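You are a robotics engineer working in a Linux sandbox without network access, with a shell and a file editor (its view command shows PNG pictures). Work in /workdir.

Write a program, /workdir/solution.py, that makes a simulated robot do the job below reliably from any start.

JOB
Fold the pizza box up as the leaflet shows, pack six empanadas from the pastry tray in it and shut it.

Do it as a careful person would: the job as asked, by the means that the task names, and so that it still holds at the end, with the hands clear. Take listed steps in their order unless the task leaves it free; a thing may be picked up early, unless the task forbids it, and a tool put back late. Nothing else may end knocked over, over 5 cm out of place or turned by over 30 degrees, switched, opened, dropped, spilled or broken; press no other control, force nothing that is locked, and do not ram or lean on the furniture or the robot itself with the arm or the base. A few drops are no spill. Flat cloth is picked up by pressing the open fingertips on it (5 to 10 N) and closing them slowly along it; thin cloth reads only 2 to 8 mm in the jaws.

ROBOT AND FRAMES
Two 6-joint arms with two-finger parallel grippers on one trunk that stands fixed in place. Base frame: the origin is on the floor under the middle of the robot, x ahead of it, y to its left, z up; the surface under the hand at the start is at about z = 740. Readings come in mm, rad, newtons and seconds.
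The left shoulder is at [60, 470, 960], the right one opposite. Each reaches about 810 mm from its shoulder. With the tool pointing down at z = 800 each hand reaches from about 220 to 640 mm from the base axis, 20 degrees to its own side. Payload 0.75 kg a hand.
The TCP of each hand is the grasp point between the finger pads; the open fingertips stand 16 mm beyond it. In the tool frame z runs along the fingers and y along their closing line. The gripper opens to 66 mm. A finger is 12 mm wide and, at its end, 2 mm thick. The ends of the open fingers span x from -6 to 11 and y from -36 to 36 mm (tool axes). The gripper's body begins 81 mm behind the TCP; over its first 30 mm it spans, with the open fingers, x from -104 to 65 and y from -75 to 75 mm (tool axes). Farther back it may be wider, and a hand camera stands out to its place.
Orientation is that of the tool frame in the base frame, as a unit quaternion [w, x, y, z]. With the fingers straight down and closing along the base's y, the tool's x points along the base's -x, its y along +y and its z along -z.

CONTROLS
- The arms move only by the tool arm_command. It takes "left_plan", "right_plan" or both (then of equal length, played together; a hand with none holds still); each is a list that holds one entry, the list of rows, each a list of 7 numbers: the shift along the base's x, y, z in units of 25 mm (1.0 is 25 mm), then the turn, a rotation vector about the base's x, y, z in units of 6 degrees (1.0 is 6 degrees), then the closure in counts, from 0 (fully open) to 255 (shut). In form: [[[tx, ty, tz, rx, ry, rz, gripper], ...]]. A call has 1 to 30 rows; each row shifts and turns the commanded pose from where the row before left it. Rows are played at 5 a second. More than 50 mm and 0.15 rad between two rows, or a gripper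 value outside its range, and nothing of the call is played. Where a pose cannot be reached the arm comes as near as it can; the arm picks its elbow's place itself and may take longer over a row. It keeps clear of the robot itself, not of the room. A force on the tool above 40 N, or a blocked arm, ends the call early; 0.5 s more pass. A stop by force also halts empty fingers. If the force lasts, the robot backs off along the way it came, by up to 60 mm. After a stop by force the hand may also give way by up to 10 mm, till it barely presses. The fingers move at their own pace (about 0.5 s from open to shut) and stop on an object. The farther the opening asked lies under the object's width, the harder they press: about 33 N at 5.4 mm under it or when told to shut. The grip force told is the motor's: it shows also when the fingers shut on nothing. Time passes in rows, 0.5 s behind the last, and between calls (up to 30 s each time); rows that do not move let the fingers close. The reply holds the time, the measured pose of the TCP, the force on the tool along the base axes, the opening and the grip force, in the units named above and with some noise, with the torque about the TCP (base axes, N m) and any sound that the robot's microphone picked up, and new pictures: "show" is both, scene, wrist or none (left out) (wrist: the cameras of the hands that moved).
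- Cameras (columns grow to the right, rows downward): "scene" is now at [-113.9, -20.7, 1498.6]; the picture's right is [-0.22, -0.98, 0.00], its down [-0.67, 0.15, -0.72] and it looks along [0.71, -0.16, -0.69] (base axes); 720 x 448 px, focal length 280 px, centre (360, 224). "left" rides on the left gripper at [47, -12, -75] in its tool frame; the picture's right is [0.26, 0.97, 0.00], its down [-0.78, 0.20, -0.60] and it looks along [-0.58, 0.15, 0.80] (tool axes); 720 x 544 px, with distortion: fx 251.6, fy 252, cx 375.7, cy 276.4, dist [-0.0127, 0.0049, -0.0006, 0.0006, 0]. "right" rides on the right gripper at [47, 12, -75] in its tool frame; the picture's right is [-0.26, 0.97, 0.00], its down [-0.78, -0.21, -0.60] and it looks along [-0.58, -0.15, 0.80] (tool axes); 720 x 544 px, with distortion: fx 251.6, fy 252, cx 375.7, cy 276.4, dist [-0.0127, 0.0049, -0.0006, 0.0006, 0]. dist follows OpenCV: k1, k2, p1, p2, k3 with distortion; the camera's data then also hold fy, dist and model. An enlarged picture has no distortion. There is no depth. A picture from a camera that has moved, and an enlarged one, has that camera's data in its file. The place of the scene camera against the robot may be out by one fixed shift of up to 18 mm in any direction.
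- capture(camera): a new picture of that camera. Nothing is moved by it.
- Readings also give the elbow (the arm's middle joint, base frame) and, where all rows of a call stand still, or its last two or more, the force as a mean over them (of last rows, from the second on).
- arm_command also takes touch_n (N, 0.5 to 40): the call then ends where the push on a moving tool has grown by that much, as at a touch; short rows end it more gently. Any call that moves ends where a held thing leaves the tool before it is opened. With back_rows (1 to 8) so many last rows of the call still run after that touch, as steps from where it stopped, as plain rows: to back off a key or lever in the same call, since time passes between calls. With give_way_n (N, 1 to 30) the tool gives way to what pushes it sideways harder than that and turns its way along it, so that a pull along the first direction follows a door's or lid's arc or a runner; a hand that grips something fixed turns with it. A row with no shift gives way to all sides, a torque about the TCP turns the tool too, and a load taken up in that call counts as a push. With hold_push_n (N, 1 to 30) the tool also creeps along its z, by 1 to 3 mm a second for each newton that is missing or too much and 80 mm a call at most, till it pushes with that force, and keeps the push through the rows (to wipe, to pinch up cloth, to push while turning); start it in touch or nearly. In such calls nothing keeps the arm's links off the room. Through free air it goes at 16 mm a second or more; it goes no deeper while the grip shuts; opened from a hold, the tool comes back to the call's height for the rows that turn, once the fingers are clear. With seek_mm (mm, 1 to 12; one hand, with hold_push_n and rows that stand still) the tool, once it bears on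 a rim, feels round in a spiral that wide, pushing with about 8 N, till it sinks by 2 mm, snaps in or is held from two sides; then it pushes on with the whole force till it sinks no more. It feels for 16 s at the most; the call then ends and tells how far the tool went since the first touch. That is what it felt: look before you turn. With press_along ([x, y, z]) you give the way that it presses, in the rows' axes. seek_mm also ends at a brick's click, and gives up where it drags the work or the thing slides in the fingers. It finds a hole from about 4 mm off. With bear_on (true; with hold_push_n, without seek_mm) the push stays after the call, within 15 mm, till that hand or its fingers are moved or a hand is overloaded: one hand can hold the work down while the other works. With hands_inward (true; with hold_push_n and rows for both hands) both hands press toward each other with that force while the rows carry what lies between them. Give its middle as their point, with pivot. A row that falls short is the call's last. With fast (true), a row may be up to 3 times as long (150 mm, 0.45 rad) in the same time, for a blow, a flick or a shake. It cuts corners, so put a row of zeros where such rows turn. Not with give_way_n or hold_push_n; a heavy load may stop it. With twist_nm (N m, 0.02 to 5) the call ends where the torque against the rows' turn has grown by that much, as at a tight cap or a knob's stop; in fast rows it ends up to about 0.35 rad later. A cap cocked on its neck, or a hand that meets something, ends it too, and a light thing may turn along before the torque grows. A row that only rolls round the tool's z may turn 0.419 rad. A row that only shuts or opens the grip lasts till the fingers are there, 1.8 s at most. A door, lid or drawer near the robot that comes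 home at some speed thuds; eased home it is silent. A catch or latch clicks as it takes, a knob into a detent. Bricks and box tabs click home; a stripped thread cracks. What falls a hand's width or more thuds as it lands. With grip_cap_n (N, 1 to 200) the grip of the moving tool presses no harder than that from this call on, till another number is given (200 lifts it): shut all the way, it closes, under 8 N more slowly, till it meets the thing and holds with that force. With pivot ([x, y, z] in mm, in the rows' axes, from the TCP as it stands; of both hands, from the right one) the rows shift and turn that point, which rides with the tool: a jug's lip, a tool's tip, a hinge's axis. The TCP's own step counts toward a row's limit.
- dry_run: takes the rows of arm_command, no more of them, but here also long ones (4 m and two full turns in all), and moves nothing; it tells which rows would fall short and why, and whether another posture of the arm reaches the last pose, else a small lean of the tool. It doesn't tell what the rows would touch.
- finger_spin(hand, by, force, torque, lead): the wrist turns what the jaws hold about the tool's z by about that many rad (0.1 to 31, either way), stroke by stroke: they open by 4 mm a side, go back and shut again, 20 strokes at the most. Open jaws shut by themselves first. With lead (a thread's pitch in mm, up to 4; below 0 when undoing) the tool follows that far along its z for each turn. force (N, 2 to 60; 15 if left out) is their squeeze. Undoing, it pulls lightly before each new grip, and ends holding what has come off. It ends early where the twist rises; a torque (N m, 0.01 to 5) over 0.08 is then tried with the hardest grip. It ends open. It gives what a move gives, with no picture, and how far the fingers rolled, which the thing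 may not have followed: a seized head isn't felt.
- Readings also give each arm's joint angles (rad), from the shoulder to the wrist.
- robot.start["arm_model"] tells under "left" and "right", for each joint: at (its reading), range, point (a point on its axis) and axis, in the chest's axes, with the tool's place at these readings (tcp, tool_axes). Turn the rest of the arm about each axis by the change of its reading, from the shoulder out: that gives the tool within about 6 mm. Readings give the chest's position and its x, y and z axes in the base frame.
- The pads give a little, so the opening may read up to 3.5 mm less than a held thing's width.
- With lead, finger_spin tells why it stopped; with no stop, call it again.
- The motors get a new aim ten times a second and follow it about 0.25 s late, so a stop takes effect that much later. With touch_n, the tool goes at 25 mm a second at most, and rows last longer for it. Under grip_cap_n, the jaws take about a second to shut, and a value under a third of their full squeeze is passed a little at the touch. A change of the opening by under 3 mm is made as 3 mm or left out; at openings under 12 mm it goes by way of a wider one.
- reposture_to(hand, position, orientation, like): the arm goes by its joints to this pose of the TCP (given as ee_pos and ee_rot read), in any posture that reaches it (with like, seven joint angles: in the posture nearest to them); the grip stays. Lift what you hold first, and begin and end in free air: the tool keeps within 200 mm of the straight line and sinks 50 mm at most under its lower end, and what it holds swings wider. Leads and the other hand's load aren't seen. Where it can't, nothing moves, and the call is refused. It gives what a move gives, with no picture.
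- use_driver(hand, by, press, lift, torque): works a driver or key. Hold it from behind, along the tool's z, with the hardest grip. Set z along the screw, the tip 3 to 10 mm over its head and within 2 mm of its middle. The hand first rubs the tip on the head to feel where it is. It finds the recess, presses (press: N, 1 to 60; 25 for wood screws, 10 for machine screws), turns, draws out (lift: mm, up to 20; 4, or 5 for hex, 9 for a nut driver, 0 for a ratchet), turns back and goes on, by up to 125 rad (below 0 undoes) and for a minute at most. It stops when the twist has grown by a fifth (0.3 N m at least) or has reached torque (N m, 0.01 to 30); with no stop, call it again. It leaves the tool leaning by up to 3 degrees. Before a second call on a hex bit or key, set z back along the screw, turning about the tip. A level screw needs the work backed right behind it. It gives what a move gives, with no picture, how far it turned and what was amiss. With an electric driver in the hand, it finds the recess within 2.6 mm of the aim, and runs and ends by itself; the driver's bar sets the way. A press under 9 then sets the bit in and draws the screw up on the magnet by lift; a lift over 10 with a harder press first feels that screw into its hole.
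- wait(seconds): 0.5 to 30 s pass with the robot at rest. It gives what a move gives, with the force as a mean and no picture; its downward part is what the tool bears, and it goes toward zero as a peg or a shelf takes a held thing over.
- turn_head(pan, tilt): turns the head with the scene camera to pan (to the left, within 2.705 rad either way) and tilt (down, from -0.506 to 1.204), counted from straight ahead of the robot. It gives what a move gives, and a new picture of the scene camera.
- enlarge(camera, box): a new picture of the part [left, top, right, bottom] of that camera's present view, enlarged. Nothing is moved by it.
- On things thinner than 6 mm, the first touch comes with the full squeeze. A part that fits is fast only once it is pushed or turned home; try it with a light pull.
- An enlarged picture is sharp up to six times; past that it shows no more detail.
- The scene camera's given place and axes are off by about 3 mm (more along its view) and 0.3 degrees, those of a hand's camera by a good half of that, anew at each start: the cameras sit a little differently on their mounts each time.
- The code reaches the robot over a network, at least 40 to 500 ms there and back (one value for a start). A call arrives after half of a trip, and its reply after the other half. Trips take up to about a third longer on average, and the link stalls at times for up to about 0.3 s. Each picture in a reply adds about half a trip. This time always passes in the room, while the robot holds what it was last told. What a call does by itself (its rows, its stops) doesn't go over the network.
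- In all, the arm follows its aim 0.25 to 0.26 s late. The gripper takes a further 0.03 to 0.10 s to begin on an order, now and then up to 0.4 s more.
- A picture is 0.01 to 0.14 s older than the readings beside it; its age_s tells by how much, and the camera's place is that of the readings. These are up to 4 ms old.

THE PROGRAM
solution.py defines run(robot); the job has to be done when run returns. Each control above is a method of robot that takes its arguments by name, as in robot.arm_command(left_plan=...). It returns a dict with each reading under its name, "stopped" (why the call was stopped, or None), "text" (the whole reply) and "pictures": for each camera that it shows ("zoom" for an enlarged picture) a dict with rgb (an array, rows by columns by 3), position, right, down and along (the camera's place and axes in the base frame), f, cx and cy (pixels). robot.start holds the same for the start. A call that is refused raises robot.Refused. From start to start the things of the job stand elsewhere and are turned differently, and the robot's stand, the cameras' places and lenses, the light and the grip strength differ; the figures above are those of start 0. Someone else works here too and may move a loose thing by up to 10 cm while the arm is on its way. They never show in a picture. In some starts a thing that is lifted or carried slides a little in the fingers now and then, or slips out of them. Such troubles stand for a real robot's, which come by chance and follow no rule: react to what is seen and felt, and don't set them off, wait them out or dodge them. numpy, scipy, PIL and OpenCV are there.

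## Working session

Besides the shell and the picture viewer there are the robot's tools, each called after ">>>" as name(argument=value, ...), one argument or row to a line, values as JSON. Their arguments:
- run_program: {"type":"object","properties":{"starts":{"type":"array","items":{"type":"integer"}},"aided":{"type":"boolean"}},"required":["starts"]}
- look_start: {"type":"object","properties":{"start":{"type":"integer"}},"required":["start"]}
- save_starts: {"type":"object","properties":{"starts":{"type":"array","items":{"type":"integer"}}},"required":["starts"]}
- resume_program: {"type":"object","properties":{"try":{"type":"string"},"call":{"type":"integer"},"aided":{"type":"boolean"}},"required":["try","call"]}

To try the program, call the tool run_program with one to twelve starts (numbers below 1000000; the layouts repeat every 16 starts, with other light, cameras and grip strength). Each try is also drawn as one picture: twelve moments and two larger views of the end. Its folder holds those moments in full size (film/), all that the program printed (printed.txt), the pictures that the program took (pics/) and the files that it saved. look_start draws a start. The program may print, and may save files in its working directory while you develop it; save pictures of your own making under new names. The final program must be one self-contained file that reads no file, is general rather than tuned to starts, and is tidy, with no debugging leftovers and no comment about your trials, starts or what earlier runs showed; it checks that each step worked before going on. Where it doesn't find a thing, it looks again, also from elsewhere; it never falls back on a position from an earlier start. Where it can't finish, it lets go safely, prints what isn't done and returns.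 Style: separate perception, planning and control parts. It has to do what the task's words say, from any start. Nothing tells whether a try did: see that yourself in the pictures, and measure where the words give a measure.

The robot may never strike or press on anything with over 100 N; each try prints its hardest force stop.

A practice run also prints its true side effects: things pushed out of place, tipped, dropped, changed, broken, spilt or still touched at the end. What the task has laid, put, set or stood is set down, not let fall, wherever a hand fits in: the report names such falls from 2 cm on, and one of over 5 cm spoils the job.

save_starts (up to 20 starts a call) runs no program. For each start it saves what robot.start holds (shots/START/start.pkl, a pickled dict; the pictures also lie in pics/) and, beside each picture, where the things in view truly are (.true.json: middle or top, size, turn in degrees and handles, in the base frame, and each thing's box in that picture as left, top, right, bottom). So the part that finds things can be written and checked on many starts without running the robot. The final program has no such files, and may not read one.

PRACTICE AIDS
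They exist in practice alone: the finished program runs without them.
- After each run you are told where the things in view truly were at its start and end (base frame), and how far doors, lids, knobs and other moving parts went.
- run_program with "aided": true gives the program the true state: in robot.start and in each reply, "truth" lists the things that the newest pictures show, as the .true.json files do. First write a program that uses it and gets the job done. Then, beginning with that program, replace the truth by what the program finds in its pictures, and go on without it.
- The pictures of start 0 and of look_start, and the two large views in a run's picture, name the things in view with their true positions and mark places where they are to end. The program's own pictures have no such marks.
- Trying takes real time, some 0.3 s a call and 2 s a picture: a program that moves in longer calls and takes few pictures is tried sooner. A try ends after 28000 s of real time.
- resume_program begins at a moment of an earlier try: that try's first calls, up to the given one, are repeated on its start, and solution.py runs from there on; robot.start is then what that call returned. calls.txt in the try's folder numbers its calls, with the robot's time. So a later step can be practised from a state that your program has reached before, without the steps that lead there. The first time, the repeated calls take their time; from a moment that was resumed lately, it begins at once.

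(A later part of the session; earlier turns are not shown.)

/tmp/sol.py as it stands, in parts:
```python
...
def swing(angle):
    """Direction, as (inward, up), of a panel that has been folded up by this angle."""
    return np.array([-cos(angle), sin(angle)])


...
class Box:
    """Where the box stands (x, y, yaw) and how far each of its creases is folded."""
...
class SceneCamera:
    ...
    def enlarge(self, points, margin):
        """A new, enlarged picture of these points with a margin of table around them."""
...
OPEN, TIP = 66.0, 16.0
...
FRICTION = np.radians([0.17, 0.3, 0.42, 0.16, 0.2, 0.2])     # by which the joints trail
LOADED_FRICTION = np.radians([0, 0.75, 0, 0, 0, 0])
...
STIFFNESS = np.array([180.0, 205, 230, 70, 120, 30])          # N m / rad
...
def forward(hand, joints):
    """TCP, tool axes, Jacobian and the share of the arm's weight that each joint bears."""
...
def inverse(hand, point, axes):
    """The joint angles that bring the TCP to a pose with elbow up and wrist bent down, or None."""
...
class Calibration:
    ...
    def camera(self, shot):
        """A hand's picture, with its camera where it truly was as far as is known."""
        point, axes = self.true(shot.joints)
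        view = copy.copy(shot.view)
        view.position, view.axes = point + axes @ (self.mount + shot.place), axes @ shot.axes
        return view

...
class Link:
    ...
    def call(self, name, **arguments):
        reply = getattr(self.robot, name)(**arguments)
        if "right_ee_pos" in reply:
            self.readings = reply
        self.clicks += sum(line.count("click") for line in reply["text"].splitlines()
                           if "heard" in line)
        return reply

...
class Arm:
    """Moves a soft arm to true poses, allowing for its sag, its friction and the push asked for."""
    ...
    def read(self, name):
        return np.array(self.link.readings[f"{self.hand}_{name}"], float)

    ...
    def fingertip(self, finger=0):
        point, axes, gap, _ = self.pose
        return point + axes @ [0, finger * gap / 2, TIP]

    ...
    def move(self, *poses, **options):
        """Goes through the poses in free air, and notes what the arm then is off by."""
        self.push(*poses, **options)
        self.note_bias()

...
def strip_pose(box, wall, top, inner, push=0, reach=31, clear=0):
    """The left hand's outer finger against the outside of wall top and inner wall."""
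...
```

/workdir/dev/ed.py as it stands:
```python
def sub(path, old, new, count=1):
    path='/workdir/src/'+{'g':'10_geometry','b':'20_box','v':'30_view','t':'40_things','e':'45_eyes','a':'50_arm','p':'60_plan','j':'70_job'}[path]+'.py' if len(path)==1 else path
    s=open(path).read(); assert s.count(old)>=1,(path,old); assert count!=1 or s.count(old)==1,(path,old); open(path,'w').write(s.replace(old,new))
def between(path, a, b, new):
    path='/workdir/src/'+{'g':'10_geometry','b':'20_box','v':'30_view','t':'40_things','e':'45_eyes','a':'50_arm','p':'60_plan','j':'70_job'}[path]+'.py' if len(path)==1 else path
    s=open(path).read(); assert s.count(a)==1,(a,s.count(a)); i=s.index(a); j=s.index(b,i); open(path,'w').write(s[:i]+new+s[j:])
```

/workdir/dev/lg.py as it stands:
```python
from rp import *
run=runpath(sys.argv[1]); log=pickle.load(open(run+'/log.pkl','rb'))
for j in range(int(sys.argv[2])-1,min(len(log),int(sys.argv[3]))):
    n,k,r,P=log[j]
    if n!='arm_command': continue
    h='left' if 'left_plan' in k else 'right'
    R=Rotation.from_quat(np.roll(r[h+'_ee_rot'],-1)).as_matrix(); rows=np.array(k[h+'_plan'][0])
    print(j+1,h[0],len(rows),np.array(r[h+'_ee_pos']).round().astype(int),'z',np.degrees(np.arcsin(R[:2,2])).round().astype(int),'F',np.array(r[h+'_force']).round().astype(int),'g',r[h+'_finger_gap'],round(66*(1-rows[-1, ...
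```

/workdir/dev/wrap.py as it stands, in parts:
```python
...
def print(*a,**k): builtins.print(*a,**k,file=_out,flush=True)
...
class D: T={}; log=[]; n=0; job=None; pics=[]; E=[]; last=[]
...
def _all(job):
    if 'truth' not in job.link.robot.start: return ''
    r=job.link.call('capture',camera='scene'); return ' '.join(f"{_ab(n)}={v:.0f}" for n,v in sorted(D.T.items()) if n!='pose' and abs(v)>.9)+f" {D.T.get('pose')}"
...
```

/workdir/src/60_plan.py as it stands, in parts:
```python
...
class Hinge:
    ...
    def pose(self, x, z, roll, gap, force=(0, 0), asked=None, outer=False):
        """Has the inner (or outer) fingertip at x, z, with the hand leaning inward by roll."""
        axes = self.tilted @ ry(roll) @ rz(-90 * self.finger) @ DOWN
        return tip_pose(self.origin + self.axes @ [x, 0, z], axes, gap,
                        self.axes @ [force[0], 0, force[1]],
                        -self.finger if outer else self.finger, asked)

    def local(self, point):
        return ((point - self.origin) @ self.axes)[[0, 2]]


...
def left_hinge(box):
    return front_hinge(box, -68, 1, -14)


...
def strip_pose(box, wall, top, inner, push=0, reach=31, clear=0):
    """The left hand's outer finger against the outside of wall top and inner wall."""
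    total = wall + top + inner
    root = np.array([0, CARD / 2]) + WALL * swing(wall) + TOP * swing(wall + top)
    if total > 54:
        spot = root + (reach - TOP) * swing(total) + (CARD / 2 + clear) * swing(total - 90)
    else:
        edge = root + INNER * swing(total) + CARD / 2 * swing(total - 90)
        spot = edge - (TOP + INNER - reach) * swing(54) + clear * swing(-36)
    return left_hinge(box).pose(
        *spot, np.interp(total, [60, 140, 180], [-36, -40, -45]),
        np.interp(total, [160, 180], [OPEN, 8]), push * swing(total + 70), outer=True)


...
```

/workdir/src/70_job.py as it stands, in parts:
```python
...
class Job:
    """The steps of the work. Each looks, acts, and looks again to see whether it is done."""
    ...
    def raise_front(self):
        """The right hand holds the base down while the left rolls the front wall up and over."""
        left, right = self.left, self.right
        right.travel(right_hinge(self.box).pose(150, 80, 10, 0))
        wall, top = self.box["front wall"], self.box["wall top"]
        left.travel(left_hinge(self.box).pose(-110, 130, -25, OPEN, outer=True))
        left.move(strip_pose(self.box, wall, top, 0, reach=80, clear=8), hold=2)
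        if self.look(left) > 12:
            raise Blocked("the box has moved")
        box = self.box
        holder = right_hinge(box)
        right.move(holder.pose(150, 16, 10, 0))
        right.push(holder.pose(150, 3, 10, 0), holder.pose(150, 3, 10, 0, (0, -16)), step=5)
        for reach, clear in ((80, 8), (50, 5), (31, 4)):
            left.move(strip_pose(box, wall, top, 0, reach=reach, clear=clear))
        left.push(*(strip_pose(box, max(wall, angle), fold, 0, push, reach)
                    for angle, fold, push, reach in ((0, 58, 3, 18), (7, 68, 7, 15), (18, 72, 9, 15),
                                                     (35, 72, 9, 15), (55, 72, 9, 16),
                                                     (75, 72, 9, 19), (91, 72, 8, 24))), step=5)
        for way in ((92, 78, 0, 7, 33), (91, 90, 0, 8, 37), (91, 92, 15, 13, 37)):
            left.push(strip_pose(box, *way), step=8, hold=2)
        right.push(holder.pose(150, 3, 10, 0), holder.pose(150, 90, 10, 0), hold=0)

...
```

```bash
cd /workdir; cat src/20_box.py; cat dev/wrap.py dev/y1.py; cat dev/build.sh
```

```text
# =============================================================================
# Box model
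#
# Box frame: origin under the middle of the base, +Y toward the front wall,
# +X toward the far side. Panels are given as they lie in the flat blank.
# =============================================================================

CARD = 3.0
SIDE_X, EAR_Y, WALL_Y, WING_X = 126.5, 108.2, 111.6, 122.0
WALL, TOP, INNER, LID, SIDE, WING, FLAP = 49.3, 6.6, 47.0, 213.1, 49.5, 40.3, 41.2
TOP_Y = WALL_Y + WALL
INNER_Y = TOP_Y + TOP
FLAP_Y = -(WALL_Y + WALL + LID)


class Panel:
    """A stiff piece of card, hinged to its parent, with points along its outline."""

    def __init__(self, parent, hinge, out, outline, creases, holes=()):
        self.parent = parent
        self.hinge = np.array([*hinge, CARD / 2])
        self.out = np.array([*out, 0.0])
        self.axis = np.cross(self.out, UP)
        self.outline = np.array(outline, float)
        self.length = float(((self.outline - hinge) @ out).max())
        points, normals, cut = [], [], []
        for k, ring in enumerate(np.array(ring, float) for ring in (outline, *holes)):
            sense = np.sign(cv2.contourArea(ring.astype(np.float32), True)) * (-1 if k else 1)
            for i, (a, b) in enumerate(zip(ring, np.roll(ring, -1, axis=0))):
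                size = norm(b - a)
                for t in np.linspace(2.5, size - 2.5, int(size / 6) + 1) if size > 9 else []:
                    points.append(a + t * (b - a) / size)
                    normals.append(sense * np.array([b[1] - a[1], a[0] - b[0]]) / size)
                    cut.append(k > 0 or i not in creases)
        self.points, self.normals = np.reshape(points, (-1, 2)), np.reshape(normals, (-1, 2))
        self.cut = np.array(cut, bool)
        hull = cv2.convexHull(self.outline.astype(np.float32))[:, 0].astype(float)
        sides = np.roll(hull, -1, axis=0) - hull
        self.bounds = np.c_[sides[:, 1], -sides[:, 0]] / norm(sides, axis=1)[:, None]
        self.limits = np.sum(self.bounds * hull, axis=1)


def make_panels():
    def mirrored(half):
        return half + [(-x, y) for x, y in reversed(half)]

    slots = [[(s * 52, 102.7), (s * 88, 102.7), (s * 88, 106.5), (s * 52, 106.5)] for s in (1, -1)]
    panels = {"base": Panel(None, (0, 0), (1, 0),
                            mirrored([(SIDE_X, -WALL_Y), (SIDE_X, WALL_Y)]), range(4), slots)}
    for name, s in (("far", 1), ("near", -1)):
        panels[name + " side"] = Panel(
            "base", (s * SIDE_X, 0), (s, 0),
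            [(s * SIDE_X, -EAR_Y), (s * 176, -EAR_Y), (s * 176, EAR_Y), (s * SIDE_X, EAR_Y)],
            (0, 2, 3))
        for end, e, tip, shoulder in (("front", 1, 167.9, 147.7), ("back", -1, 163.2, 144.4)):
            outline = [(130.5, EAR_Y), (130.5, tip), (164.2, tip), (174.1, shoulder), (174.1, EAR_Y)]
            panels[f"{name} {end} ear"] = Panel(name + " side", (s * SIDE_X, e * EAR_Y), (0, e),
                                                [(s * x, e * y) for x, y in outline], (4,))
    panels["front wall"] = Panel("base", (0, WALL_Y), (0, 1),
                                 mirrored([(128.7, WALL_Y), (128.7, TOP_Y)]), (1, 3))
    panels["wall top"] = Panel("front wall", (0, TOP_Y), (0, 1),
                               mirrored([(124.4, TOP_Y), (124.4, INNER_Y)]), (1, 3))
    panels["inner wall"] = Panel(
        "wall top", (0, INNER_Y), (0, 1),
        mirrored([(124.4, INNER_Y), (121.7, 214.3), (88, 214.3), (86, 217.4), (57, 217.4),
                  (55, 214.5)]), (11,))
    panels["back wall"] = Panel("base", (0, -WALL_Y), (0, -1),
                                mirrored([(127.6, -WALL_Y), (127.6, -TOP_Y)]), (1, 3))
    panels["lid"] = Panel("back wall", (0, -TOP_Y), (0, -1),
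                          mirrored([(WING_X, -TOP_Y), (WING_X, FLAP_Y)]), range(4))
    for name, s in (("far", 1), ("near", -1)):
        outline = [(WING_X, -166.4), (132, -173), (147, -185.5), (162.3, -210), (162.3, -353),
                   (WING_X, -367.9)]
        panels[name + " wing"] = Panel("lid", (s * WING_X, 0), (s, 0),
                                       [(s * x, y) for x, y in outline], (5,))
    panels["flap"] = Panel("lid", (0, FLAP_Y), (0, -1),
                           mirrored([(116.5, FLAP_Y), (105, FLAP_Y - FLAP)]), (3,))
    return panels


PANELS = make_panels()


class Box:
    """Where the box stands (x, y, yaw) and how far each of its creases is folded."""

    def __init__(self, x, y, yaw):
        self.state = {"x": x, "y": y, "yaw": yaw, **dict.fromkeys(PANELS, 0.0)}

    def __getitem__(self, name):
        return self.state[name]

    def changed(self, values):
        box = copy.copy(self)
        box.state = {**self.state, **values}
        return box

    @property
    def origin(self):
        return np.array([self["x"], self["y"], TABLE])

    @property
    def axes(self):
        return rz(self["yaw"])

    def at(self, x, y, z):
        return self.origin + self.axes @ [x, y, z]

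    def local(self, point):
        return (point - self.origin) @ self.axes

    def frames(self):
        """For each panel, the turn and shift that take it from the flat blank to its place."""
        frames = {None: (self.axes, self.origin)}
        for name, panel in PANELS.items():
            turn, shift = frames[panel.parent]
            fold = rotation(panel.axis * np.radians(self[name]))
            frames[name] = (turn @ fold, shift + turn @ (panel.hinge - fold @ panel.hinge))
        return [frames[name] for name in PANELS]

    def frame(self, panel):
        return self.frames()[list(PANELS).index(panel)]

    def outlines(self):
        return [np.c_[panel.outline, np.full(len(panel.outline), CARD / 2)] @ turn.T + shift
                for panel, (turn, shift) in zip(PANELS.values(), self.frames())]




# ---------------- dev wrapper ----------------
import pickle, sys, types, builtins, traceback, time as _time, os
_m=types.ModuleType('sol'); _m.__dict__.update(globals()); sys.modules['sol']=_m
for _c in list(globals().values()):
    if isinstance(_c,type) and _c.__module__==Job.__module__ and _c is not Job: _c.__module__='sol'
_out=open('out.txt','w')
def print(*a,**k): builtins.print(*a,**k,file=_out,flush=True)
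np.set_printoptions(precision=1,suppress=True,linewidth=200)
_NAME={'left':'far','right':'near'}
def _name(n):
    n=n.replace('pizza box ','').replace('lid wing','wing').replace('lid flap','flap')
    return ' '.join(_NAME.get(w,w) for w in n.split())
_PIV={'pizza box':(0,0),'back wall':(0,-111.6),'front wall':(0,111.6),'far side':(126.5,0),'near side':(-126.5,0)}
def _truepose(T):
    a=[];b=[]
    for t in T:
        n=_name(t['name'])
        if n in _PIV: a.append(_PIV[n]); b.append(t.get('pivot',t['centre'])[:2])
    if len(a)<3: return None
    a=np.array(a,float);b=np.array(b,float);a0,b0=a.mean(0),b.mean(0);H=(a-a0).T@(b-b0); y=np.degrees(np.arctan2(H[0,1]-H[1,0],H[0,0]+H[1,1]))
    return np.r_[b0-rz(y)[:2,:2]@a0,y]
_ab=lambda n:''.join(w[0] for w in n.split())
class D: T={}; log=[]; n=0; job=None; pics=[]; E=[]; last=[]
_call=Link.call
def call(self,name,**k):
    r=_call(self,name,**k); D.n+=1
    T=r.get('truth',[]); D.T.update({_name(t['name']):t['now'] for t in T if 'now' in t}); p=_truepose(T)
    if p is not None: D.T['pose']=p
    if name=='enlarge' or r['pictures']: D.last=T
    D.log.append((name,k,{a:b for a,b in r.items() if a!='pictures'},{a:{x:y for x,y in b.items() if x!='rgb'} for a,b in r['pictures'].items()}))
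    if r.get('stopped'):
        s=r['stopped']; f=sys._getframe(); st=[]
        while f: st.append(f); f=f.f_back
        where=[f"{f.f_code.co_name}:{f.f_lineno}" for f in st if 'Job' in f.f_code.co_qualname][:1]
        print(f'   stop#{D.n}','held' if 'held thing' in s else s.split('(')[1][:62],*where)
    for l in r['text'].split('\n'):
        if 'out of reach' in l or 'heard' in l: print(f'   !!#{D.n}',l.replace('out of reach, approached as far as the arm can','OOR')[:130])
    return r
Link.call=call
_track=track; CHEAT=False
def track(box,scene,wrist,folds):
    b,seen=_track(box,scene,wrist,folds); names=list({n:0 for a in folds for n in a})
    e=(np.array([b[k] for k in PLACE])-D.T['pose']) if 'pose' in D.T else ''
    s=' '.join(f"{_ab(n)}={b[n]:.0f}/{D.T.get(n,np.nan):.0f}" for n in names)
    w=f"w{agreement(b,seen):.2f} {seen.position-wrist.position}" if wrist else ''
    D.pics.append((D.n,dict(box.state),dict(b.state),D.job.camera.error.copy(),wrist and (wrist.position,wrist.axes),dict(D.T),folds,bool(wrist)))
    bad={n:D.T[n] for n in names if n in D.T and abs(b[n]-D.T[n])>7}
    print(f"  look#{D.n} {b['x']:.0f},{b['y']:.0f},{b['yaw']:.0f} e{e} s{agreement(b,scene):.2f}",w,s,'WRONG' if bad else '')
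    return (b.changed(bad) if CHEAT else b),seen
_learn=Calibration.learn
def learn(self,S):
    _learn(self,S)
    if len(S)!=1: print('  learn',len(S),[round(float(norm(self.camera(a).position-b.position)),1) for a,b in S])
Calibration.learn=learn
def _wrapm(name,after=None):
    f=getattr(Job,name)
    def g(self,*a,**k):
        r=f(self,*a,**k); after(self,a,r); return r
    setattr(Job,name,g)
def _all(job):
    if 'truth' not in job.link.robot.start: return ''
    r=job.link.call('capture',camera='scene'); return ' '.join(f"{_ab(n)}={v:.0f}" for n,v in sorted(D.T.items()) if n!='pose' and abs(v)>.9)+f" {D.T.get('pose')}"
_insist=Job.insist
def insist(self,attempt,tries,trouble):
    def a(c):
        try: return attempt(c)
        except Blocked as e: print('  BLOCKED',e,[f'{f.name}:{f.lineno}' for f in traceback.extract_tb(e.__traceback__)][1:4]); raise
    return _insist(self,a,tries,trouble)
Job.insist=insist
_wrapm('stroke',lambda s,a,r:print(f'  stroke {a[0].panel} aim {a[1]} sq {a[2]} full {r}'))
_place=Job.place
def place(self,*a):
    n=D.n; _place(self,*a)
    if D.n>n: print(f'  placed {a[0]} in {D.n-n}')
Job.place=place
_wrapm('look_at_tray',lambda s,a,r:print('  tray',s.tray.mean(0),s.tray[:,1].min().round(),'room',s.room))
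_wrapm('calibrate',lambda s,a,r:print('  cal',a[0].hand,len(a[0].model.samples),np.degrees(a[0].model.values[:12]),a[0].model.values[12:]))
_wrapm('raise_front',lambda s,a,r:print('  raised',_all(s)))
_wrapm('push_inner_wall',lambda s,a,r:print('  pushed',_all(s)))
_wrapm('bring_lid_over',lambda s,a,r:print('  over',_all(s)))
_wrapm('tuck_and_press',lambda s,a,r:print('  tucked',_all(s)))
_wrapm('grip',lambda s,a,r:print('  grip',a[0].hand,a[0].gap,r,'lean',np.degrees(np.arcsin(a[1].axes[:2,2]))))
def _emps(job):
    if 'truth' not in job.link.robot.start: return ''
    T=job.link.call('capture',camera='scene')['truth']; p=D.T['pose']; b=Box(*p)
    return [(*b.local(np.array(t['centre'])).round().astype(int).tolist(),int(wrap(t['yaw']-p[2],180)),t['tilt']) for t in T if t['name']=='empanada' and b.local(np.array(t['centre']))[1]<125],[t['centre'][:2] for t in T if 'tray' in t['name']]
_wrapm('carry',lambda s,a,r:print('  carry',a[0].hand,a[1].centre,r,_emps(s)))
_find=find_empanadas
def find_empanadas(view,centre,half):
    E=_find(view,centre,half); T=[t for t in D.last if t['name']=='empanada']
    if half==120:
        e=[e for e in E if norm(e.centre-centre)<35]
        if e and T: t=min(T,key=lambda t:norm(t['centre'][:2]-e[0].centre)); print('  hover err',e[0].centre-t['centre'][:2],round(wrap(e[0].yaw-t['yaw'],180)),'scene err',centre-t['centre'][:2])
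        else: print('  hover',len(e))
    return E
def _save(job,i):
    rob=job.link.robot; rd=job.link.readings; job.link.robot=job.link.readings=None
    pickle.dump((job.__dict__,D.T),open(f'ck{i}.pkl','wb')); job.link.robot=rob; job.link.readings=rd
def run(robot):
    job=Job(robot); first=0; D.job=job
    if RESUME:
        job.__dict__,D.T=pickle.load(open(RESUME,'rb')); job.link.robot=robot; job.link.readings=robot.start; first=int(RESUME[-5])+1
    steps=job.steps(); t0=_time.time()
    try:
        for i,(name,step) in list(enumerate(steps))[first:LAST+1]:
            print('==',name); step(); job.link.wait(.5); _save(job,i); n=D.n
            print(f'CK{i} call {n} t {job.link.readings["time_s"]:.0f} real {_time.time()-t0:.0f}',_all(job))
        print('DONE',_emps(job))
    except (Failure,robot.Refused) as e:
        print('FAILED',repr(e),[f'{f.name}:{f.lineno}' for f in traceback.extract_tb(e.__traceback__)][1:],_all(job)); job.let_go()
    except Exception: print(traceback.format_exc())
    print('END real',round(_time.time()-t0),'cpu',round(_time.process_time()))
    pickle.dump(D.log,open('log.pkl','wb')); pickle.dump(D.pics,open('looks.pkl','wb'))
_wrapm('lift_lid',lambda s,a,r:print('  lifted',a,_all(s)))
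_wrapm('fork_wing',lambda s,a,r:print('  forked',a,_all(s)))
_wait=Link.wait
def wait(self,seconds):
    _wait(self,seconds)
    if seconds==8 and sys._getframe(1).f_code.co_name!='stroke': print('  holding',_all(D.job))
Link.wait=wait
_push=Arm.push
def push(self,*p,**k):
    _push(self,*p,**k); f=sys._getframe(1)
    if f.f_code.co_name in WATCH:
        b=D.job.box; print('   ',f.f_lineno,self.hand[0],b.local(self.fingertip(1)).round(),b.local(self.fingertip(-1)).round(),'F',self.read('force').round(),'g',self.gap,_all(D.job))
Arm.push=push
WATCH=('lift_lid','fork_wing','bring_lid_over','tuck_and_press')
#!/bin/bash
# build.sh final | build.sh dev [last] [resume]
cd /workdir; cat src/[0-9]*.py > /tmp/sol.py
if [ "$1" = final ]; then cp /tmp/sol.py solution.py; else
( cat /tmp/sol.py; cat dev/wrap.py; echo "LAST=${2:-9}; RESUME='$3'"; [ -n "$4" ] && cat $4 ) > solution.py; fi
python3 -m py_compile solution.py
```

```bash
cd /workdir; cat runs/073_start5/out.txt | cut -c1-220 | tail -60; ls runs/073_start5 | head -30; ls runs/073_start5/pics | wc -l; df -h . | tail -1
```

```text
== creasing the front wall's top
  tray [460.   48.2] -74.0 room 628.0
  look#3 434,-391,10 e[ 7.   5.8 -0.4] s0.82   
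  look#7 395,-382,-1 e[ 7.2  6.  -0.5] s0.78   
  look#9 396,-382,-1 e[ 7.1  6.2 -0.4] s0.79   
  look#13 390,-319,-1 e[ 7.7  6.3 -0.4] s0.78   
  placed wall top in 12
  look#16 390,-319,-1 e[ 7.9  6.1 -0.3] s0.79 w0.74 [-0.2  0.6  1.8] wt=0/-0 
  stroke wall top aim 90 sq 10 full False
  look#27 390,-323,-1 e[ 7.4  6.  -0.3] s0.79 w0.73 [-0.2  0.1  0.3] wt=15/12 
  stroke wall top aim 90 sq 11 full False
  look#38 389,-329,-0 e[ 7.6  6.1 -0.4] s0.82 w0.73 [ 0.5 -0.4  1.6] wt=27/22 
  stroke wall top aim 90 sq 10 full False
  look#49 385,-341,0 e[ 7.5  5.9 -0.1] s0.80 w0.80 [ 0.4 -0.2  0.5] wt=37/30 
  stroke wall top aim 90 sq 12 full True
  look#60 385,-341,0 e[ 7.6  6.2 -0.1] s0.78 w0.71 [-1.  -0.6 -1.4] wt=50/43 
  look#62 385,-341,0 e[ 7.5  6.3 -0.3] s0.77   
  look#66 404,-254,0 e[ 8.   6.1 -0.6] s0.79   
  placed front wall in 6
  look#74 404,-254,0 e[ 8.1  6.  -0.6] s0.76   
  look#77 404,-254,0 e[ 8.1  5.9 -0.6] s0.75   
  look#81 404,-254,0 e[ 8.1  6.  -0.6] s0.76   
  look#84 404,-254,0 e[ 8.1  6.  -0.6] s0.77   
  look#87 404,-254,0 e[ 8.2  5.9 -0.5] s0.76   
  look#90 404,-254,0 e[ 8.2  6.  -0.5] s0.77   
  look#93 404,-254,0 e[ 8.1  5.9 -0.6] s0.77   
  learn 6 [0.9, 1.4, 3.0, 0.5, 0.4, 0.5]
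  learn 6 [0.8, 1.0, 0.6, 0.5, 0.6, 0.7]
  learn 6 [0.8, 0.9, 0.6, 0.4, 0.5, 0.7]
  cal left 6 [-0.   0.4 -0.3  2.1 -0.6  5.1  0.  -0.1 -0.2  0.1  0.  -0. ] [ 9.8 10.   2.4 -0.3  1.3  3. ]
CK3 call 94 t 954 real 210 fbe=83 ffe=81 fs=82 iw=7 nbe=82 nfe=82 ns=81 wt=43 [ 396.3 -260.3    0.7]
== folding the front wall up and over
  look#101 404,-254,0 e[ 8.   6.  -0.6] s0.78 w0.75 [0.4 0.1 1.8]  
  raised fbe=83 ffe=82 fs=82 iw=7 nbe=82 nfe=70 ns=92 wt=54 [ 396.8 -260.8    0.5]
  look#113 405,-255,-0 e[ 8.   6.1 -0.5] s0.60  fw=-1/-0 wt=90/54 iw=90/7 WRONG
  look#121 404,-252,-0 e[ 8.   6.1 -0.6] s0.62  fw=3/4 wt=60/52 iw=-1/7 WRONG
  look#124 404,-251,-0 e[ 8.1  6.2 -0.6] s0.62   
  look#128 405,-264,-0 e[ 8.   6.  -0.4] s0.60   
  placed front wall in 7
  look#135 405,-264,-0 e[ 8.2  6.1 -0.5] s0.61 w0.59 [-4.9 -2.8  1.7]  
  raised fbe=83 ffe=82 fs=82 iw=6 nbe=82 nfe=79 ns=92 wt=55 [ 397.2 -270.4    0.1]
  look#147 405,-264,-0 e[ 8.   6.2 -0.5] s0.56  fw=-1/0 wt=89/55 iw=90/6 WRONG
  look#155 403,-258,-0 e[ 7.8  6.1 -0.6] s0.63  fw=4/4 wt=62/55 iw=-0/6 
  look#163 403,-259,-0 e[ 7.9  6.1 -0.6] s0.62 w0.53 [-0.4 -1.   3. ]  
  raised fbe=83 ffe=82 fs=82 iw=7 nbe=82 nfe=78 ns=92 wt=58 [ 395.4 -264.6    0.2]
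  look#175 403,-259,-0 e[ 8.1  5.9 -0.5] s0.61  fw=-0/-0 wt=47/58 iw=16/7 WRONG
  look#183 402,-254,-1 e[ 8.2  6.  -0.3] s0.62  fw=5/4 wt=60/56 iw=-2/7 WRONG
  look#191 402,-254,-0 e[ 8.3  6.  -0.2] s0.61 w0.59 [-2.8 -0.5  0. ]  
  raised fbe=83 ffe=82 fs=82 iw=7 nbe=82 nfe=80 ns=92 wt=62 [ 393.6 -260.4   -0.2]
  look#203 402,-255,-0 e[ 8.4  5.8 -0.2] s0.57  fw=1/0 wt=47/62 iw=20/7 WRONG
FAILED Failure('the front wall does not stay up') ['fold_front:1541', 'insist:1869', 'insist:1370'] fbe=83 ffe=82 fs=82 iw=7 nbe=82 nfe=80 ns=92 wt=62 [ 393.6 -260.4   -0.2]
END real 485 cpu 36
calls.txt
ck3.pkl
film
film.png
log.pkl
looks.pkl
out.txt
pics
printed.txt
solution.py
108
/dev/vda        252G  3.1G   79G   4% /
```

```bash
cd /workdir; head -5 runs/073_start5/calls.txt | cut -c1-200; wc -l runs/073_start5/calls.txt; grep -n wait runs/073_start5/calls.txt | tail -8 | cut -c1-120; cd dev; python3 lg.py 073_start5 100 113 | cut -c1-260
```

```text
1 1.0 s arm_command
2 7.7 s arm_command
3 13.7 s arm_command
4 14.7 s arm_command
5 21.5 s arm_command
555 runs/073_start5/calls.txt
301:301 654.9 s wait
342:342 749.2 s wait
347:347 757.4 s wait
369:369 807.8 s wait
380:380 829.4 s wait
391:391 851.1 s wait
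402:402 873.1 s wait
441:441 953.9 s wait
102 r 4 [ 476 -303  766] z [-13   3] F [1 1 2] g 0.0 0 f 25  
103 r 6 [ 477 -302  756] z [-13   3] F [-2 -1 23] g 0.0 0 f 25  
104 l 2 [317 -59 823] z [ 11 -35] F [-1  4  2] g 65.9 66 f 0  
105 l 3 [317 -82 803] z [ 11 -35] F [-1  4  2] g 65.9 66 f 0  
106 l 2 [317 -89 787] z [ 11 -35] F [-3  6  1] g 65.9 66 f 0  
107 l 28 [ 313 -184  813] z [ 10 -40] F [-2  6  1] g 56.6 57 f 0  
108 l 4 [ 317 -186  808] z [ 10 -42] F [-2  5  1] g 37.1 37 f 0  
109 l 5 [ 318 -175  785] z [  9 -42] F [ 1 -1  7] g 7.7 8 f 0  
110 l 4 [ 319 -175  784] z [  9 -43] F [-2  4 17] g 7.4 8 f 0  
111 r 6 [ 481 -302  840] z [-12   2] F [ 1  0 -3] g 0.0 0 f 25  
```

```bash
cd /workdir; cat > dev/y1.py <<'E'
_push=Arm.push
def push(self,*p,**k):
    f=sys._getframe(1)
    if f.f_code.co_name not in WATCH: return _push(self,*p,**k)
    for q in ([[x] for x in p] if f.f_code.co_name in SPLIT else [p]):
        _push(self,*q,**k)
        b=D.job.box; a=_all(D.job); b=Box(*(D.T['pose']+[8,6,-.5])) if SPLIT else b
        print('   ',f.f_lineno,self.hand[0],b.local(self.fingertip(1)).round(),b.local(self.fingertip(-1)).round(),'F',self.read('force').round(),'g',self.gap,a)
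        if PICS and f.f_code.co_name in SPLIT: D.job.camera.enlarge(np.array([self.fingertip(-1)]),70); D.job.link.call('capture',camera='right')
Arm.push=push
WATCH=('raise_front','lift_lid','fork_wing','bring_lid_over','tuck_and_press'); SPLIT=(); PICS=False
E
cat dev/y1.py > /tmp/x.py; cat >> /tmp/x.py <<'E'
SPLIT=('raise_front',); PICS=True
Job.fold_front=Job.raise_front
E
bash dev/build.sh dev 4 /workdir/runs/073_start5/ck3.pkl /tmp/x.py
```

```text
(no output)
```

>>> resume_program(
  try="073_start5",
  call=441,
  aided=true,
)

```text
start 5: the program ran to its end; ended at 1002 s after 70 calls; force stops 0; side effects: emp box right front ear is still touched; picture: runs/074_start5/film.png
truly, at the start (base frame, mm): pizza box middle [397.0, -354.0, 741.0], turned 180.0 degrees; empanada middle [448.0, -16.0, 758.0], turned -89.0 degrees; pizza box inside top [397.0, -356.0, 743.0], turned 180.0 degrees; empanada middle [531.0, -18.0, 758.0], turned -96.0 degrees; empanada middle [368.0, 103.0, 758.0], turned -88.0 degrees; empanada middle [365.0, -13.0, 758.0], turned -95.0 degrees; empanada middle [534.0, 98.0, 758.0], turned -90.0 degrees; empanada middle [451.0, 100.0, 758.0], turned -94.0 degrees; pizza box front wall middle [397.0, -218.0, 741.0], turned to -0.0 degrees (shut 90.0, open 0.0); pizza box wall top middle [397.0, -190.0, 741.0], turned to -0.0 degrees (shut 90.0, open 0.0); pizza box inner wall middle [397.0, -163.0, 741.0], turned to 0.0 degrees (shut 90.0, open 0.0); pizza box right front ear middle [246.0, -216.0, 741.0], turned to 0.0 degrees (shut 90.0, open 0.0); pizza box right side middle [245.0, -354.0, 741.0], turned to 0.0 degrees (shut 90.0, open 0.0); pizza box left front ear middle [548.0, -217.0, 741.0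], turned to 0.0 degrees (shut 90.0, open 0.0); pizza box left side middle [548.0, -354.0, 741.0], turned to 0.0 degrees (shut 90.0, open 0.0); pastry tray middle [450.0, 42.0, 746.0], turned -92.0 degrees
truly, at the end (base frame, mm): pizza box middle [398.0, -260.0, 742.0], turned -179.0 degrees; empanada middle [448.0, -16.0, 758.0], turned -89.0 degrees; pizza box inside top [398.0, -261.0, 743.0], turned -179.0 degrees; empanada middle [531.0, -18.0, 758.0], turned -96.0 degrees; empanada middle [368.0, 103.0, 758.0], turned -88.0 degrees; empanada middle [365.0, -13.0, 758.0], turned -95.0 degrees; empanada middle [534.0, 98.0, 758.0], turned -90.0 degrees; empanada middle [451.0, 100.0, 758.0], turned -94.0 degrees; pizza box right front ear middle [299.0, -145.0, 765.0], turned to 74.9 degrees (shut 90.0, open 0.0); pizza box left side middle [528.0, -258.0, 766.0], turned to 82.2 degrees (shut 90.0, open 0.0); pizza box front wall middle [397.0, -124.0, 742.0], turned to 0.4 degrees (shut 90.0, open 0.0); pizza box left back ear middle [503.0, -370.0, 769.0], turned to 83.0 degrees (shut 90.0, open 0.0); pizza box right side middle [273.0, -262.0, 766.0], turned to 92.0 degrees (shut 90.0, open 0.0); pizza box wall top middle [396.0, -97.0, 745.0], turned to 57.5 degrees (shut 90.0, open 0.0); pizza box inner wall middle [396.0, -85.0, 769.0], turned to 6.4 degrees (shut 90.0, open 0.0); pizza box back wall middle [400.0, -396.0, 742.0], turned to 0.0 degrees (shut 90.0, open 0.0)
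truly, parts that move: pizza box front wall turns from 90 (shut) to 0 (open) degrees: -0 at the start, -0.1 to 22.4 on the way, 0.4 at the end; pizza box wall top turns from 90 (shut) to 0 (open) degrees: -0 at the start, -0 to 108.9 on the way, 57.5 at the end; pizza box inner wall turns from 90 (shut) to 0 (open) degrees: 0 at the start, 0 to 19.7 on the way, 6.4 at the end; pizza box right front ear turns from 90 (shut) to 0 (open) degrees: 0 at the start, 0 to 89.3 on the way, 74.9 at the end; pizza box right side turns from 90 (shut) to 0 (open) degrees: 0 at the start, 0 to 92 on the way, 92 at the end; pizza box left front ear turns from 90 (shut) to 0 (open) degrees: 0 at the start, 0 to 88.8 on the way, 81.6 at the end; pizza box left side turns from 90 (shut) to 0 (open) degrees: 0 at the start, 0 to 82.2 on the way, 82.2 at the end; pizza box left back ear turns from 90 (shut) to 0 (open) degrees: 83.6 at the start, 83 to 83.6 on the way, 83 at the end
```

```bash
cd /workdir; cat runs/074_start5/out.txt | sed 's/fbe=83 ffe=8. fs=82//; s/nbe=82//' | cut -c1-200; ls runs/074_start5/pics | tr '\n' ' '; cat dev/sheet.py
```

```text
== folding the front wall up and over
  look#6 404,-254,0 e[ 8.   5.9 -0.6] s0.77 w0.70 [ 0.3 -0.3  1.6]  
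    1483 r [ 78. -39.   7.] [ 78. -39.   7.] F [-3. -2. 13.] g 0.0  iw=7  nfe=82 ns=81 wt=43 [ 398.1 -259.3    0.5]
    1483 r [ 78. -39.   7.] [ 78. -39.   7.] F [ 1.  0. 27.] g 0.0  iw=7  nfe=82 ns=81 wt=43 [ 398.1 -259.3    0.5]
    1486 l [-78. 119.  57.] [-69. 172.  19.] F [-3. 10.  2.] g 65.9  fw=2 iw=8  nfe=82 ns=81 wt=51 [ 398.2 -259.4    0.6]
    1486 l [-79. 110.  73.] [-69. 162.  33.] F [-0.  5. -5.] g 65.9  fw=15 iw=9  nfe=82 ns=81 wt=63 [ 398.2 -259.6    0.6]
    1486 l [-80. 100.  95.] [-69. 150.  54.] F [-0.  4. -2.] g 65.9  fw=22 iw=12  nfe=82 ns=81 wt=72 [ 398.4 -259.6    0.7]
    1486 l [-80.  93.  94.] [-70. 143.  53.] F [1. 9. 2.] g 65.9  fw=19 iw=14  nfe=82 ns=81 wt=83 [ 398.4 -259.6    0.7]
    1486 l [-82.  78.  98.] [-72. 129.  57.] F [-3. 11.  2.] g 65.9  fw=22 iw=14  nfe=82 ns=81 wt=94 [ 398.4 -259.6    0.7]
    1486 l [-83.  60.  97.] [-73. 110.  56.] F [-3. 12.  3.] g 65.9  fw=22 iw=15  nfe=89 ns=81 wt=109 [ 398.4 -259.6    0.7]
    1486 l [-89.  47.  86.] [-80.  89.  49.] F [-5.  8.  1.] g 56.6  fw=7 iw=6  nfe=83 ns=81 wt=58 [ 398.4 -259.6    0.7]
    1491 l [-83.  52.  74.] [-77.  79.  49.] F [-2.  4.  2.] g 37.1  fw=7 iw=6  nfe=83 ns=81 wt=58 [ 398.4 -259.6    0.7]
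    1491 l [-73.  73.  46.] [-72.  79.  40.] F [ 2. -3.  3.] g 8.3  fw=7 iw=6  nfe=76 ns=89 wt=58 [ 398.4 -259.6    0.7]
    1491 l [-71.  75.  44.] [-70.  80.  39.] F [ 3. -2. 13.] g 7.4  fw=2 iw=6  nfe=75 ns=92 wt=58 [ 398.4 -259.6    0.7]
    1492 r [ 78. -38.   6.] [ 78. -38.   6.] F [-3.  1.  1.] g 0.0  iw=6  nfe=75 ns=92 wt=58 [ 398.4 -259.6    0.7]
    1492 r [ 78. -40.  89.] [ 78. -40.  89.] F [-1.  1. -3.] g 0.0  iw=6  nfe=75 ns=92 wt=58 [ 398.4 -259.8    0.8]
  raised  iw=6  nfe=75 ns=92 wt=58 [ 398.4 -259.8    0.8]
CK4 call 68 t 1001 real 77  iw=6  nfe=75 ns=92 wt=58 [ 398.4 -259.8    0.8]
DONE ([], [])
END real 79 cpu 2
503_zoom.json 503_zoom.png 504_left.json 504_left.png 507_scene.json 507_scene.png 508_zoom.json 508_zoom.png 509_right.json 509_right.png 511_scene.json 511_scene.png 512_zoom.json 512_zoom.png 513_right.json 513_right.png 518_scene.json 518_scene.png 519_zoom.json 519_zoom.png 520_right.json 520_right.png 522_scene.json 522_scene.png 523_zoom.json 523_zoom.png 524_right.json 524_right.png 526_scene.json 526_scene.png 527_zoom.json 527_zoom.png 528_right.json 528_right.png 530_scene.json 530_scene.png 531_zoom.json 531_zoom.png 532_right.json 532_right.png 534_scene.json 534_scene.png 535_zoom.json 535_zoom.png 536_right.json 536_right.png 538_scene.json 538_scene.png 539_zoom.json 539_zoom.png 540_right.json 540_right.png 542_scene.json 542_scene.png 543_zoom.json 543_zoom.png 544_right.json 544_right.png 546_scene.json 546_scene.png 547_zoom.json 547_zoom.png 548_right.json 548_right.png 550_scene.json 550_scene.png 551_zoom.json 551_zoom.png 552_right.json 552_right.png 554_scene.json 554_scene.png 555_zoom.json 555_zoom.png 556_right.json 556_right.png 558_scene.json 558_scene.png 559_zoom.json 559_zoom.png 560_right.json 560_right.png 562_scene.json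 562_scene.png 563_zoom.json 563_zoom.png 564_right.json 564_right.png 565_scene.json 565_scene.png 567_scene.json 567_scene.png 568_scene.json 568_scene.png import sys,glob
from PIL import Image, ImageDraw
def sheet(files,out,cols=4,w=400,crop=None):
    ims=[Image.open(f).convert('RGB') for f in files]
    if crop: ims=[i.crop(crop) for i in ims]
    hs=[int(i.height*w/i.width) for i in ims]; h=max(hs)
    W=Image.new('RGB',(cols*w,h*((len(ims)+cols-1)//cols)))
    for k,(i,f) in enumerate(zip(ims,files)):
        i=i.resize((w,hs[k]),Image.LANCZOS); ImageDraw.Draw(i).text((3,3),f.split('/')[-1][:-4],fill=(255,255,0))
        W.paste(i,((k%cols)*w,(k//cols)*h))
    W.save(out)
if __name__=='__main__':
    cols,w=int(sys.argv[1]),int(sys.argv[2]); sheet(sys.argv[3:],'v/s.png',cols,w)
```

```bash
cd /workdir; python3 dev/sheet.py 3 480 runs/074_start5/pics/{512,519,523,527,531,535}_zoom.png
```

```text
(no output)
```

View /workdir/v/s.png

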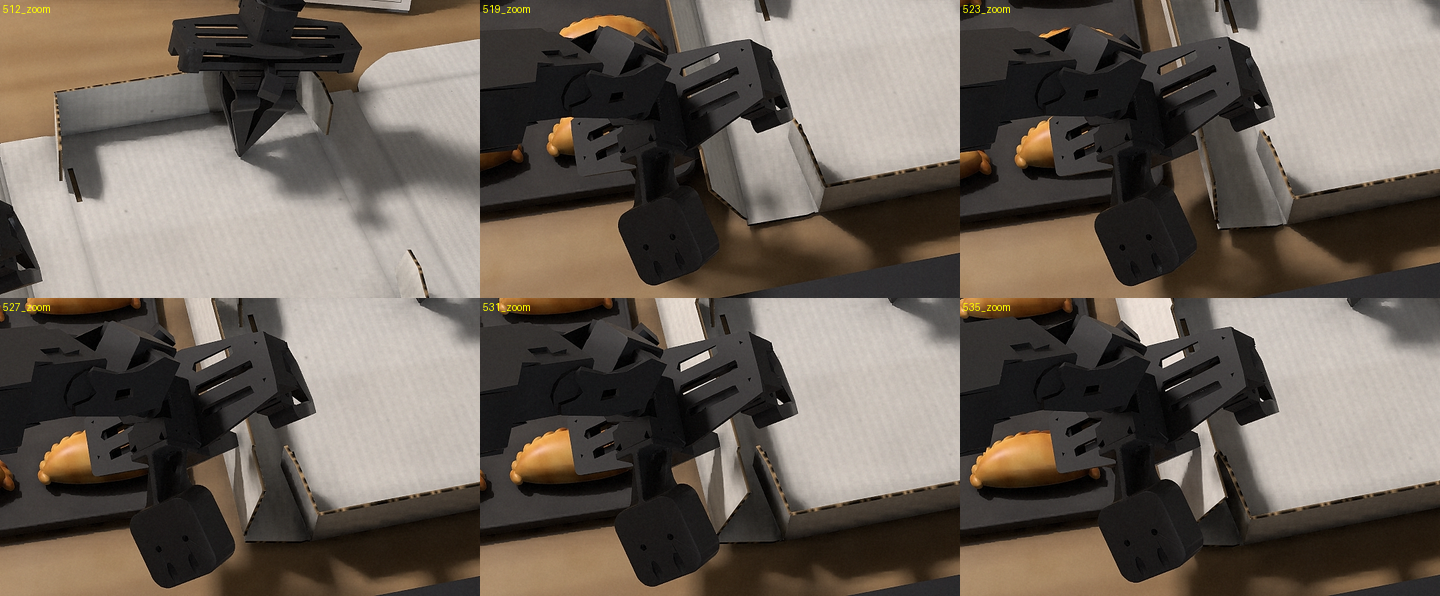

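```bash
cd /workdir/dev; sed -n 1,25p rp.py; cat > /tmp/t.py <<'E'
exec(open('/tmp/sol.py').read())
np.set_printoptions(precision=2,suppress=True)
b=Box(404,-254,0)
for w in (0,18,55,90):
    p=strip_pose(b,w,72,0,0,15); q=inverse('left',p.point,p.axes); P,A,J,W=forward('left',q)
    lever=A@[0,-33,16]; Jt=J[:3]+np.cross(J[3:].T,lever).T
    print(w,q,'\n',Jt@np.diag(1/STIFFNESS)@Jt.T/1000,'\n',Jt*(FRICTION+LOADED_FRICTION*abs(W)))
E
python3 /tmp/t.py
```

```text
# offline replay of looks
from data import *
import types, time
G=src(); globals().update({k:v for k,v in G.items() if not k.startswith('__')})
_m=types.ModuleType('sol'); _m.__dict__.update(G); sys.modules['sol']=_m
np.set_printoptions(precision=1,suppress=True,linewidth=200)
class Look: pass
def runpath(r): return r if r.startswith('/') else '/workdir/runs/'+r
def files(run):
    """call number -> picture file"""
    log=pickle.load(open(run+'/log.pkl','rb')); F={}
    for f in sorted(glob.glob(run+'/pics/*.json'),key=lambda f:int(f.split('/')[-1].split('_')[0])):
        if 'true' in f or f.split('/')[-1].startswith('000_'): continue
        F.setdefault(f.split('_')[-1][:-5],[]).append(f[:-5]+'.png')
    want={}
    for j,(n,k,r,P) in enumerate(log):
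        for cam in P: want.setdefault(cam,[]).append(j+1)
    out={}
    for cam,js in want.items():
        fs=F.get(cam,[]); fs=fs[len(fs)-len(js):] if len(fs)>len(js) else fs
        out.update(zip(js,fs))
    return log,out
def looks(run):
    run=runpath(run); log,F=files(run); L={}
    for n,b0,b1,err,w,T,*rest in pickle.load(open(run+'/looks.pkl','rb')):
0 [ 1.1   0.84  1.34  0.33  0.3  -2.4 ] 
 [[ 2.16  0.44  0.66]
 [ 0.44  1.2  -1.17]
 [ 0.66 -1.17  2.54]] 
 [[ -1.65  -2.2   -1.19  -0.22  -0.48  -0.11]
 [ -0.82   4.37   2.35  -0.12   0.46  -0.  ]
 [  0.   -14.86  -2.62   0.01  -0.37  -0.03]]
18 [ 1.11  0.83  1.32  0.32  0.33 -2.38] 
 [[ 2.19  0.49  0.63]
 [ 0.49  1.15 -1.13]
 [ 0.63 -1.13  2.61]] 
 [[ -1.67  -2.02  -1.14  -0.23  -0.47  -0.11]
 [ -0.82   4.04   2.28  -0.13   0.46  -0.  ]
 [  0.   -15.06  -2.69   0.01  -0.38  -0.03]]
55 [ 1.12  0.85  1.18  0.27  0.4  -2.32] 
 [[ 2.35  0.61  0.58]
 [ 0.61  1.08 -1.09]
 [ 0.58 -1.09  2.85]] 
 [[ -1.76  -1.76  -1.01  -0.27  -0.43  -0.11]
 [ -0.82   3.67   2.1   -0.14   0.48  -0.  ]
 [  0.   -16.09  -2.84   0.02  -0.4   -0.03]]
90 [ 1.14  0.94  1.03  0.31  0.41 -2.34] 
 [[ 2.55  0.7   0.57]
 [ 0.7   1.02 -1.11]
 [ 0.57 -1.11  3.11]] 
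 [[ -1.85  -1.76  -0.91  -0.27  -0.43  -0.11]
 [ -0.82   3.81   1.95  -0.14   0.45  -0.  ]
 [  0.   -17.35  -2.97   0.03  -0.42  -0.03]]
```

```bash
cd /workdir; cat > /tmp/e.py <<'E'
import sys; sys.path.insert(0,'dev'); from ed import *
sub('p','''    """The left hand's outer finger against the outside of wall top and inner wall."""''','''    """The left hand's outer finger against the outside of wall top and inner wall. While the
    front wall is low, the inner finger keeps these from folding over in its stead."""''')
sub('p','''    return left_hinge(box).pose(
        *spot, np.interp(total, [60, 140, 180], [-36, -40, -45]),
        np.interp(total, [160, 180], [OPEN, 8]), push * swing(total + 70), outer=True)''','''    gap = np.interp(total, [83, 104, 125, 145, 165, 180], [20, 28, 33, 48, 48, 8])
    return left_hinge(box).pose(*spot, np.interp(total, [60, 140, 180], [-36, -40, -45]),
                                OPEN if clear else gap, push * swing(total + 70), outer=True)''')
between('j','''        left.push(*(strip_pose(box, max(wall, angle)''','''        right.push(holder.pose(150, 3, 10, 0), holder.pose(150, 90''','''        for angle, fold, reach in ((0, 58, 18), (10, 62, 16), (22, 62, 18), (38, 64, 21),
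                                   (55, 70, 25), (73, 72, 28), (91, 72, 31)):
            left.move(strip_pose(box, max(wall, angle), fold, 0, 2, reach), step=5, grip_cap_n=15)
        for way in ((92, 80, 0, 3, 34), (91, 90, 0, 4, 37), (91, 92, 15, 9, 37)):
            left.push(strip_pose(box, *way), step=8, hold=2, grip_cap_n=200)
''')
E
python3 /tmp/e.py; cat dev/ed.py; sed -i 's/PICS=True/PICS=False/' /tmp/x.py; sed -i 's/    f=sys._getframe(1)$/    f=sys._getframe(1); f=f.f_back if f.f_code.co_name=="move" else f/' /tmp/x.py dev/y1.py; bash dev/build.sh dev 4 /workdir/runs/073_start5/ck3.pkl /tmp/x.py; grep -n -A24 "def raise_front" src/70_job.py | tail -12
```

```text
def sub(path, old, new, count=1):
    path='/workdir/src/'+{'g':'10_geometry','b':'20_box','v':'30_view','t':'40_things','e':'45_eyes','a':'50_arm','p':'60_plan','j':'70_job'}[path]+'.py' if len(path)==1 else path
    s=open(path).read(); assert s.count(old)>=1,(path,old); assert count!=1 or s.count(old)==1,(path,old); open(path,'w').write(s.replace(old,new))
def between(path, a, b, new):
    path='/workdir/src/'+{'g':'10_geometry','b':'20_box','v':'30_view','t':'40_things','e':'45_eyes','a':'50_arm','p':'60_plan','j':'70_job'}[path]+'.py' if len(path)==1 else path
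    s=open(path).read(); assert s.count(a)==1,(a,s.count(a)); i=s.index(a); j=s.index(b,i); open(path,'w').write(s[:i]+new+s[j:])
243-        for reach, clear in ((80, 8), (50, 5), (31, 4)):
244-            left.move(strip_pose(box, wall, top, 0, reach=reach, clear=clear))
245-        for angle, fold, reach in ((0, 58, 18), (10, 62, 16), (22, 62, 18), (38, 64, 21),
246-                                   (55, 70, 25), (73, 72, 28), (91, 72, 31)):
247-            left.move(strip_pose(box, max(wall, angle), fold, 0, 2, reach), step=5, grip_cap_n=15)
248-        for way in ((92, 80, 0, 3, 34), (91, 90, 0, 4, 37), (91, 92, 15, 9, 37)):
249-            left.push(strip_pose(box, *way), step=8, hold=2, grip_cap_n=200)
250-        right.push(holder.pose(150, 3, 10, 0), holder.pose(150, 90, 10, 0), hold=0)
251-
252-    def push_inner_wall(self):
253-        """The right hand takes over from the left, and squeezes the inner wall to the front wall."""
254-        left, right = self.left, self.right
```

>>> resume_program(
  try="073_start5",
  call=441,
  aided=true,
)

```text
start 5: the program ran to its end; ended at 999 s after 47 calls; force stops 0; side effects: emp box inner is still touched; picture: runs/075_start5/film.png
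truly, at the start (base frame, mm): pizza box middle [397.0, -354.0, 741.0], turned 180.0 degrees; empanada middle [448.0, -16.0, 758.0], turned -89.0 degrees; pizza box inside top [397.0, -356.0, 743.0], turned 180.0 degrees; empanada middle [531.0, -18.0, 758.0], turned -96.0 degrees; empanada middle [368.0, 103.0, 758.0], turned -88.0 degrees; empanada middle [365.0, -13.0, 758.0], turned -95.0 degrees; empanada middle [534.0, 98.0, 758.0], turned -90.0 degrees; empanada middle [451.0, 100.0, 758.0], turned -94.0 degrees; pizza box front wall middle [397.0, -218.0, 741.0], turned to -0.0 degrees (shut 90.0, open 0.0); pizza box wall top middle [397.0, -190.0, 741.0], turned to -0.0 degrees (shut 90.0, open 0.0); pizza box inner wall middle [397.0, -163.0, 741.0], turned to 0.0 degrees (shut 90.0, open 0.0); pizza box right front ear middle [246.0, -216.0, 741.0], turned to 0.0 degrees (shut 90.0, open 0.0); pizza box right side middle [245.0, -354.0, 741.0], turned to 0.0 degrees (shut 90.0, open 0.0); pizza box left front ear middle [548.0, -217.0, 741.0], turned to 0.0 degrees (shut 90.0, open 0.0); pizza box left side middle [548.0, -354.0, 741.0], turned to 0.0 degrees (shut 90.0, open 0.0); pastry tray middle [450.0, 42.0, 746.0], turned -92.0 degrees
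truly, at the end (base frame, mm): pizza box middle [397.0, -262.0, 741.0], turned -179.0 degrees; empanada middle [448.0, -16.0, 758.0], turned -89.0 degrees; pizza box inside top [397.0, -264.0, 743.0], turned -179.0 degrees; empanada middle [531.0, -18.0, 758.0], turned -96.0 degrees; empanada middle [368.0, 103.0, 758.0], turned -88.0 degrees; empanada middle [365.0, -13.0, 758.0], turned -95.0 degrees; empanada middle [534.0, 98.0, 758.0], turned -90.0 degrees; empanada middle [451.0, 100.0, 758.0], turned -94.0 degrees; pizza box right front ear middle [297.0, -157.0, 766.0], turned to 91.2 degrees (shut 90.0, open 0.0); pizza box inner wall middle [394.0, -159.0, 790.0], turned to 22.4 degrees (shut 90.0, open 0.0); pizza box wall top middle [393.0, -132.0, 787.0], turned to 89.4 degrees (shut 90.0, open 0.0); pizza box front wall middle [394.0, -140.0, 764.0], turned to 63.8 degrees (shut 90.0, open 0.0); pizza box left side middle [523.0, -259.0, 766.0], turned to 90.3 degrees (shut 90.0, open 0.0); pizza box right side middle [270.0, -265.0, 766.0], turned to 90.2 degrees (shut 90.0, open 0.0); pizza box left back ear middle [498.0, -371.0, 766.0], turned to 83.0 degrees (shut 90.0, open 0.0); pizza box back wall middle [400.0, -398.0, 742.0], turned to 0.0 degrees (shut 90.0, open 0.0)
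truly, parts that move: pizza box front wall turns from 90 (shut) to 0 (open) degrees: -0 at the start, -0 to 69 on the way, 63.8 at the end; pizza box wall top turns from 90 (shut) to 0 (open) degrees: -0 at the start, -0 to 90.9 on the way, 89.4 at the end; pizza box inner wall turns from 90 (shut) to 0 (open) degrees: 0 at the start, 0 to 22.4 on the way, 22.4 at the end; pizza box right front ear turns from 90 (shut) to 0 (open) degrees: 0 at the start, 0 to 98.7 on the way, 91.2 at the end; pizza box right side turns from 90 (shut) to 0 (open) degrees: 0 at the start, 0 to 90.2 on the way, 90.2 at the end; pizza box left front ear turns from 90 (shut) to 0 (open) degrees: 0 at the start, 0 to 96.7 on the way, 87.7 at the end; pizza box left side turns from 90 (shut) to 0 (open) degrees: 0 at the start, 0 to 90.3 on the way, 90.3 at the end; pizza box lid flap turns from 90 (shut) to 0 (open) degrees: 0.2 at the start, 0.2 to 0.2 on the way, 0.2 at the end
```

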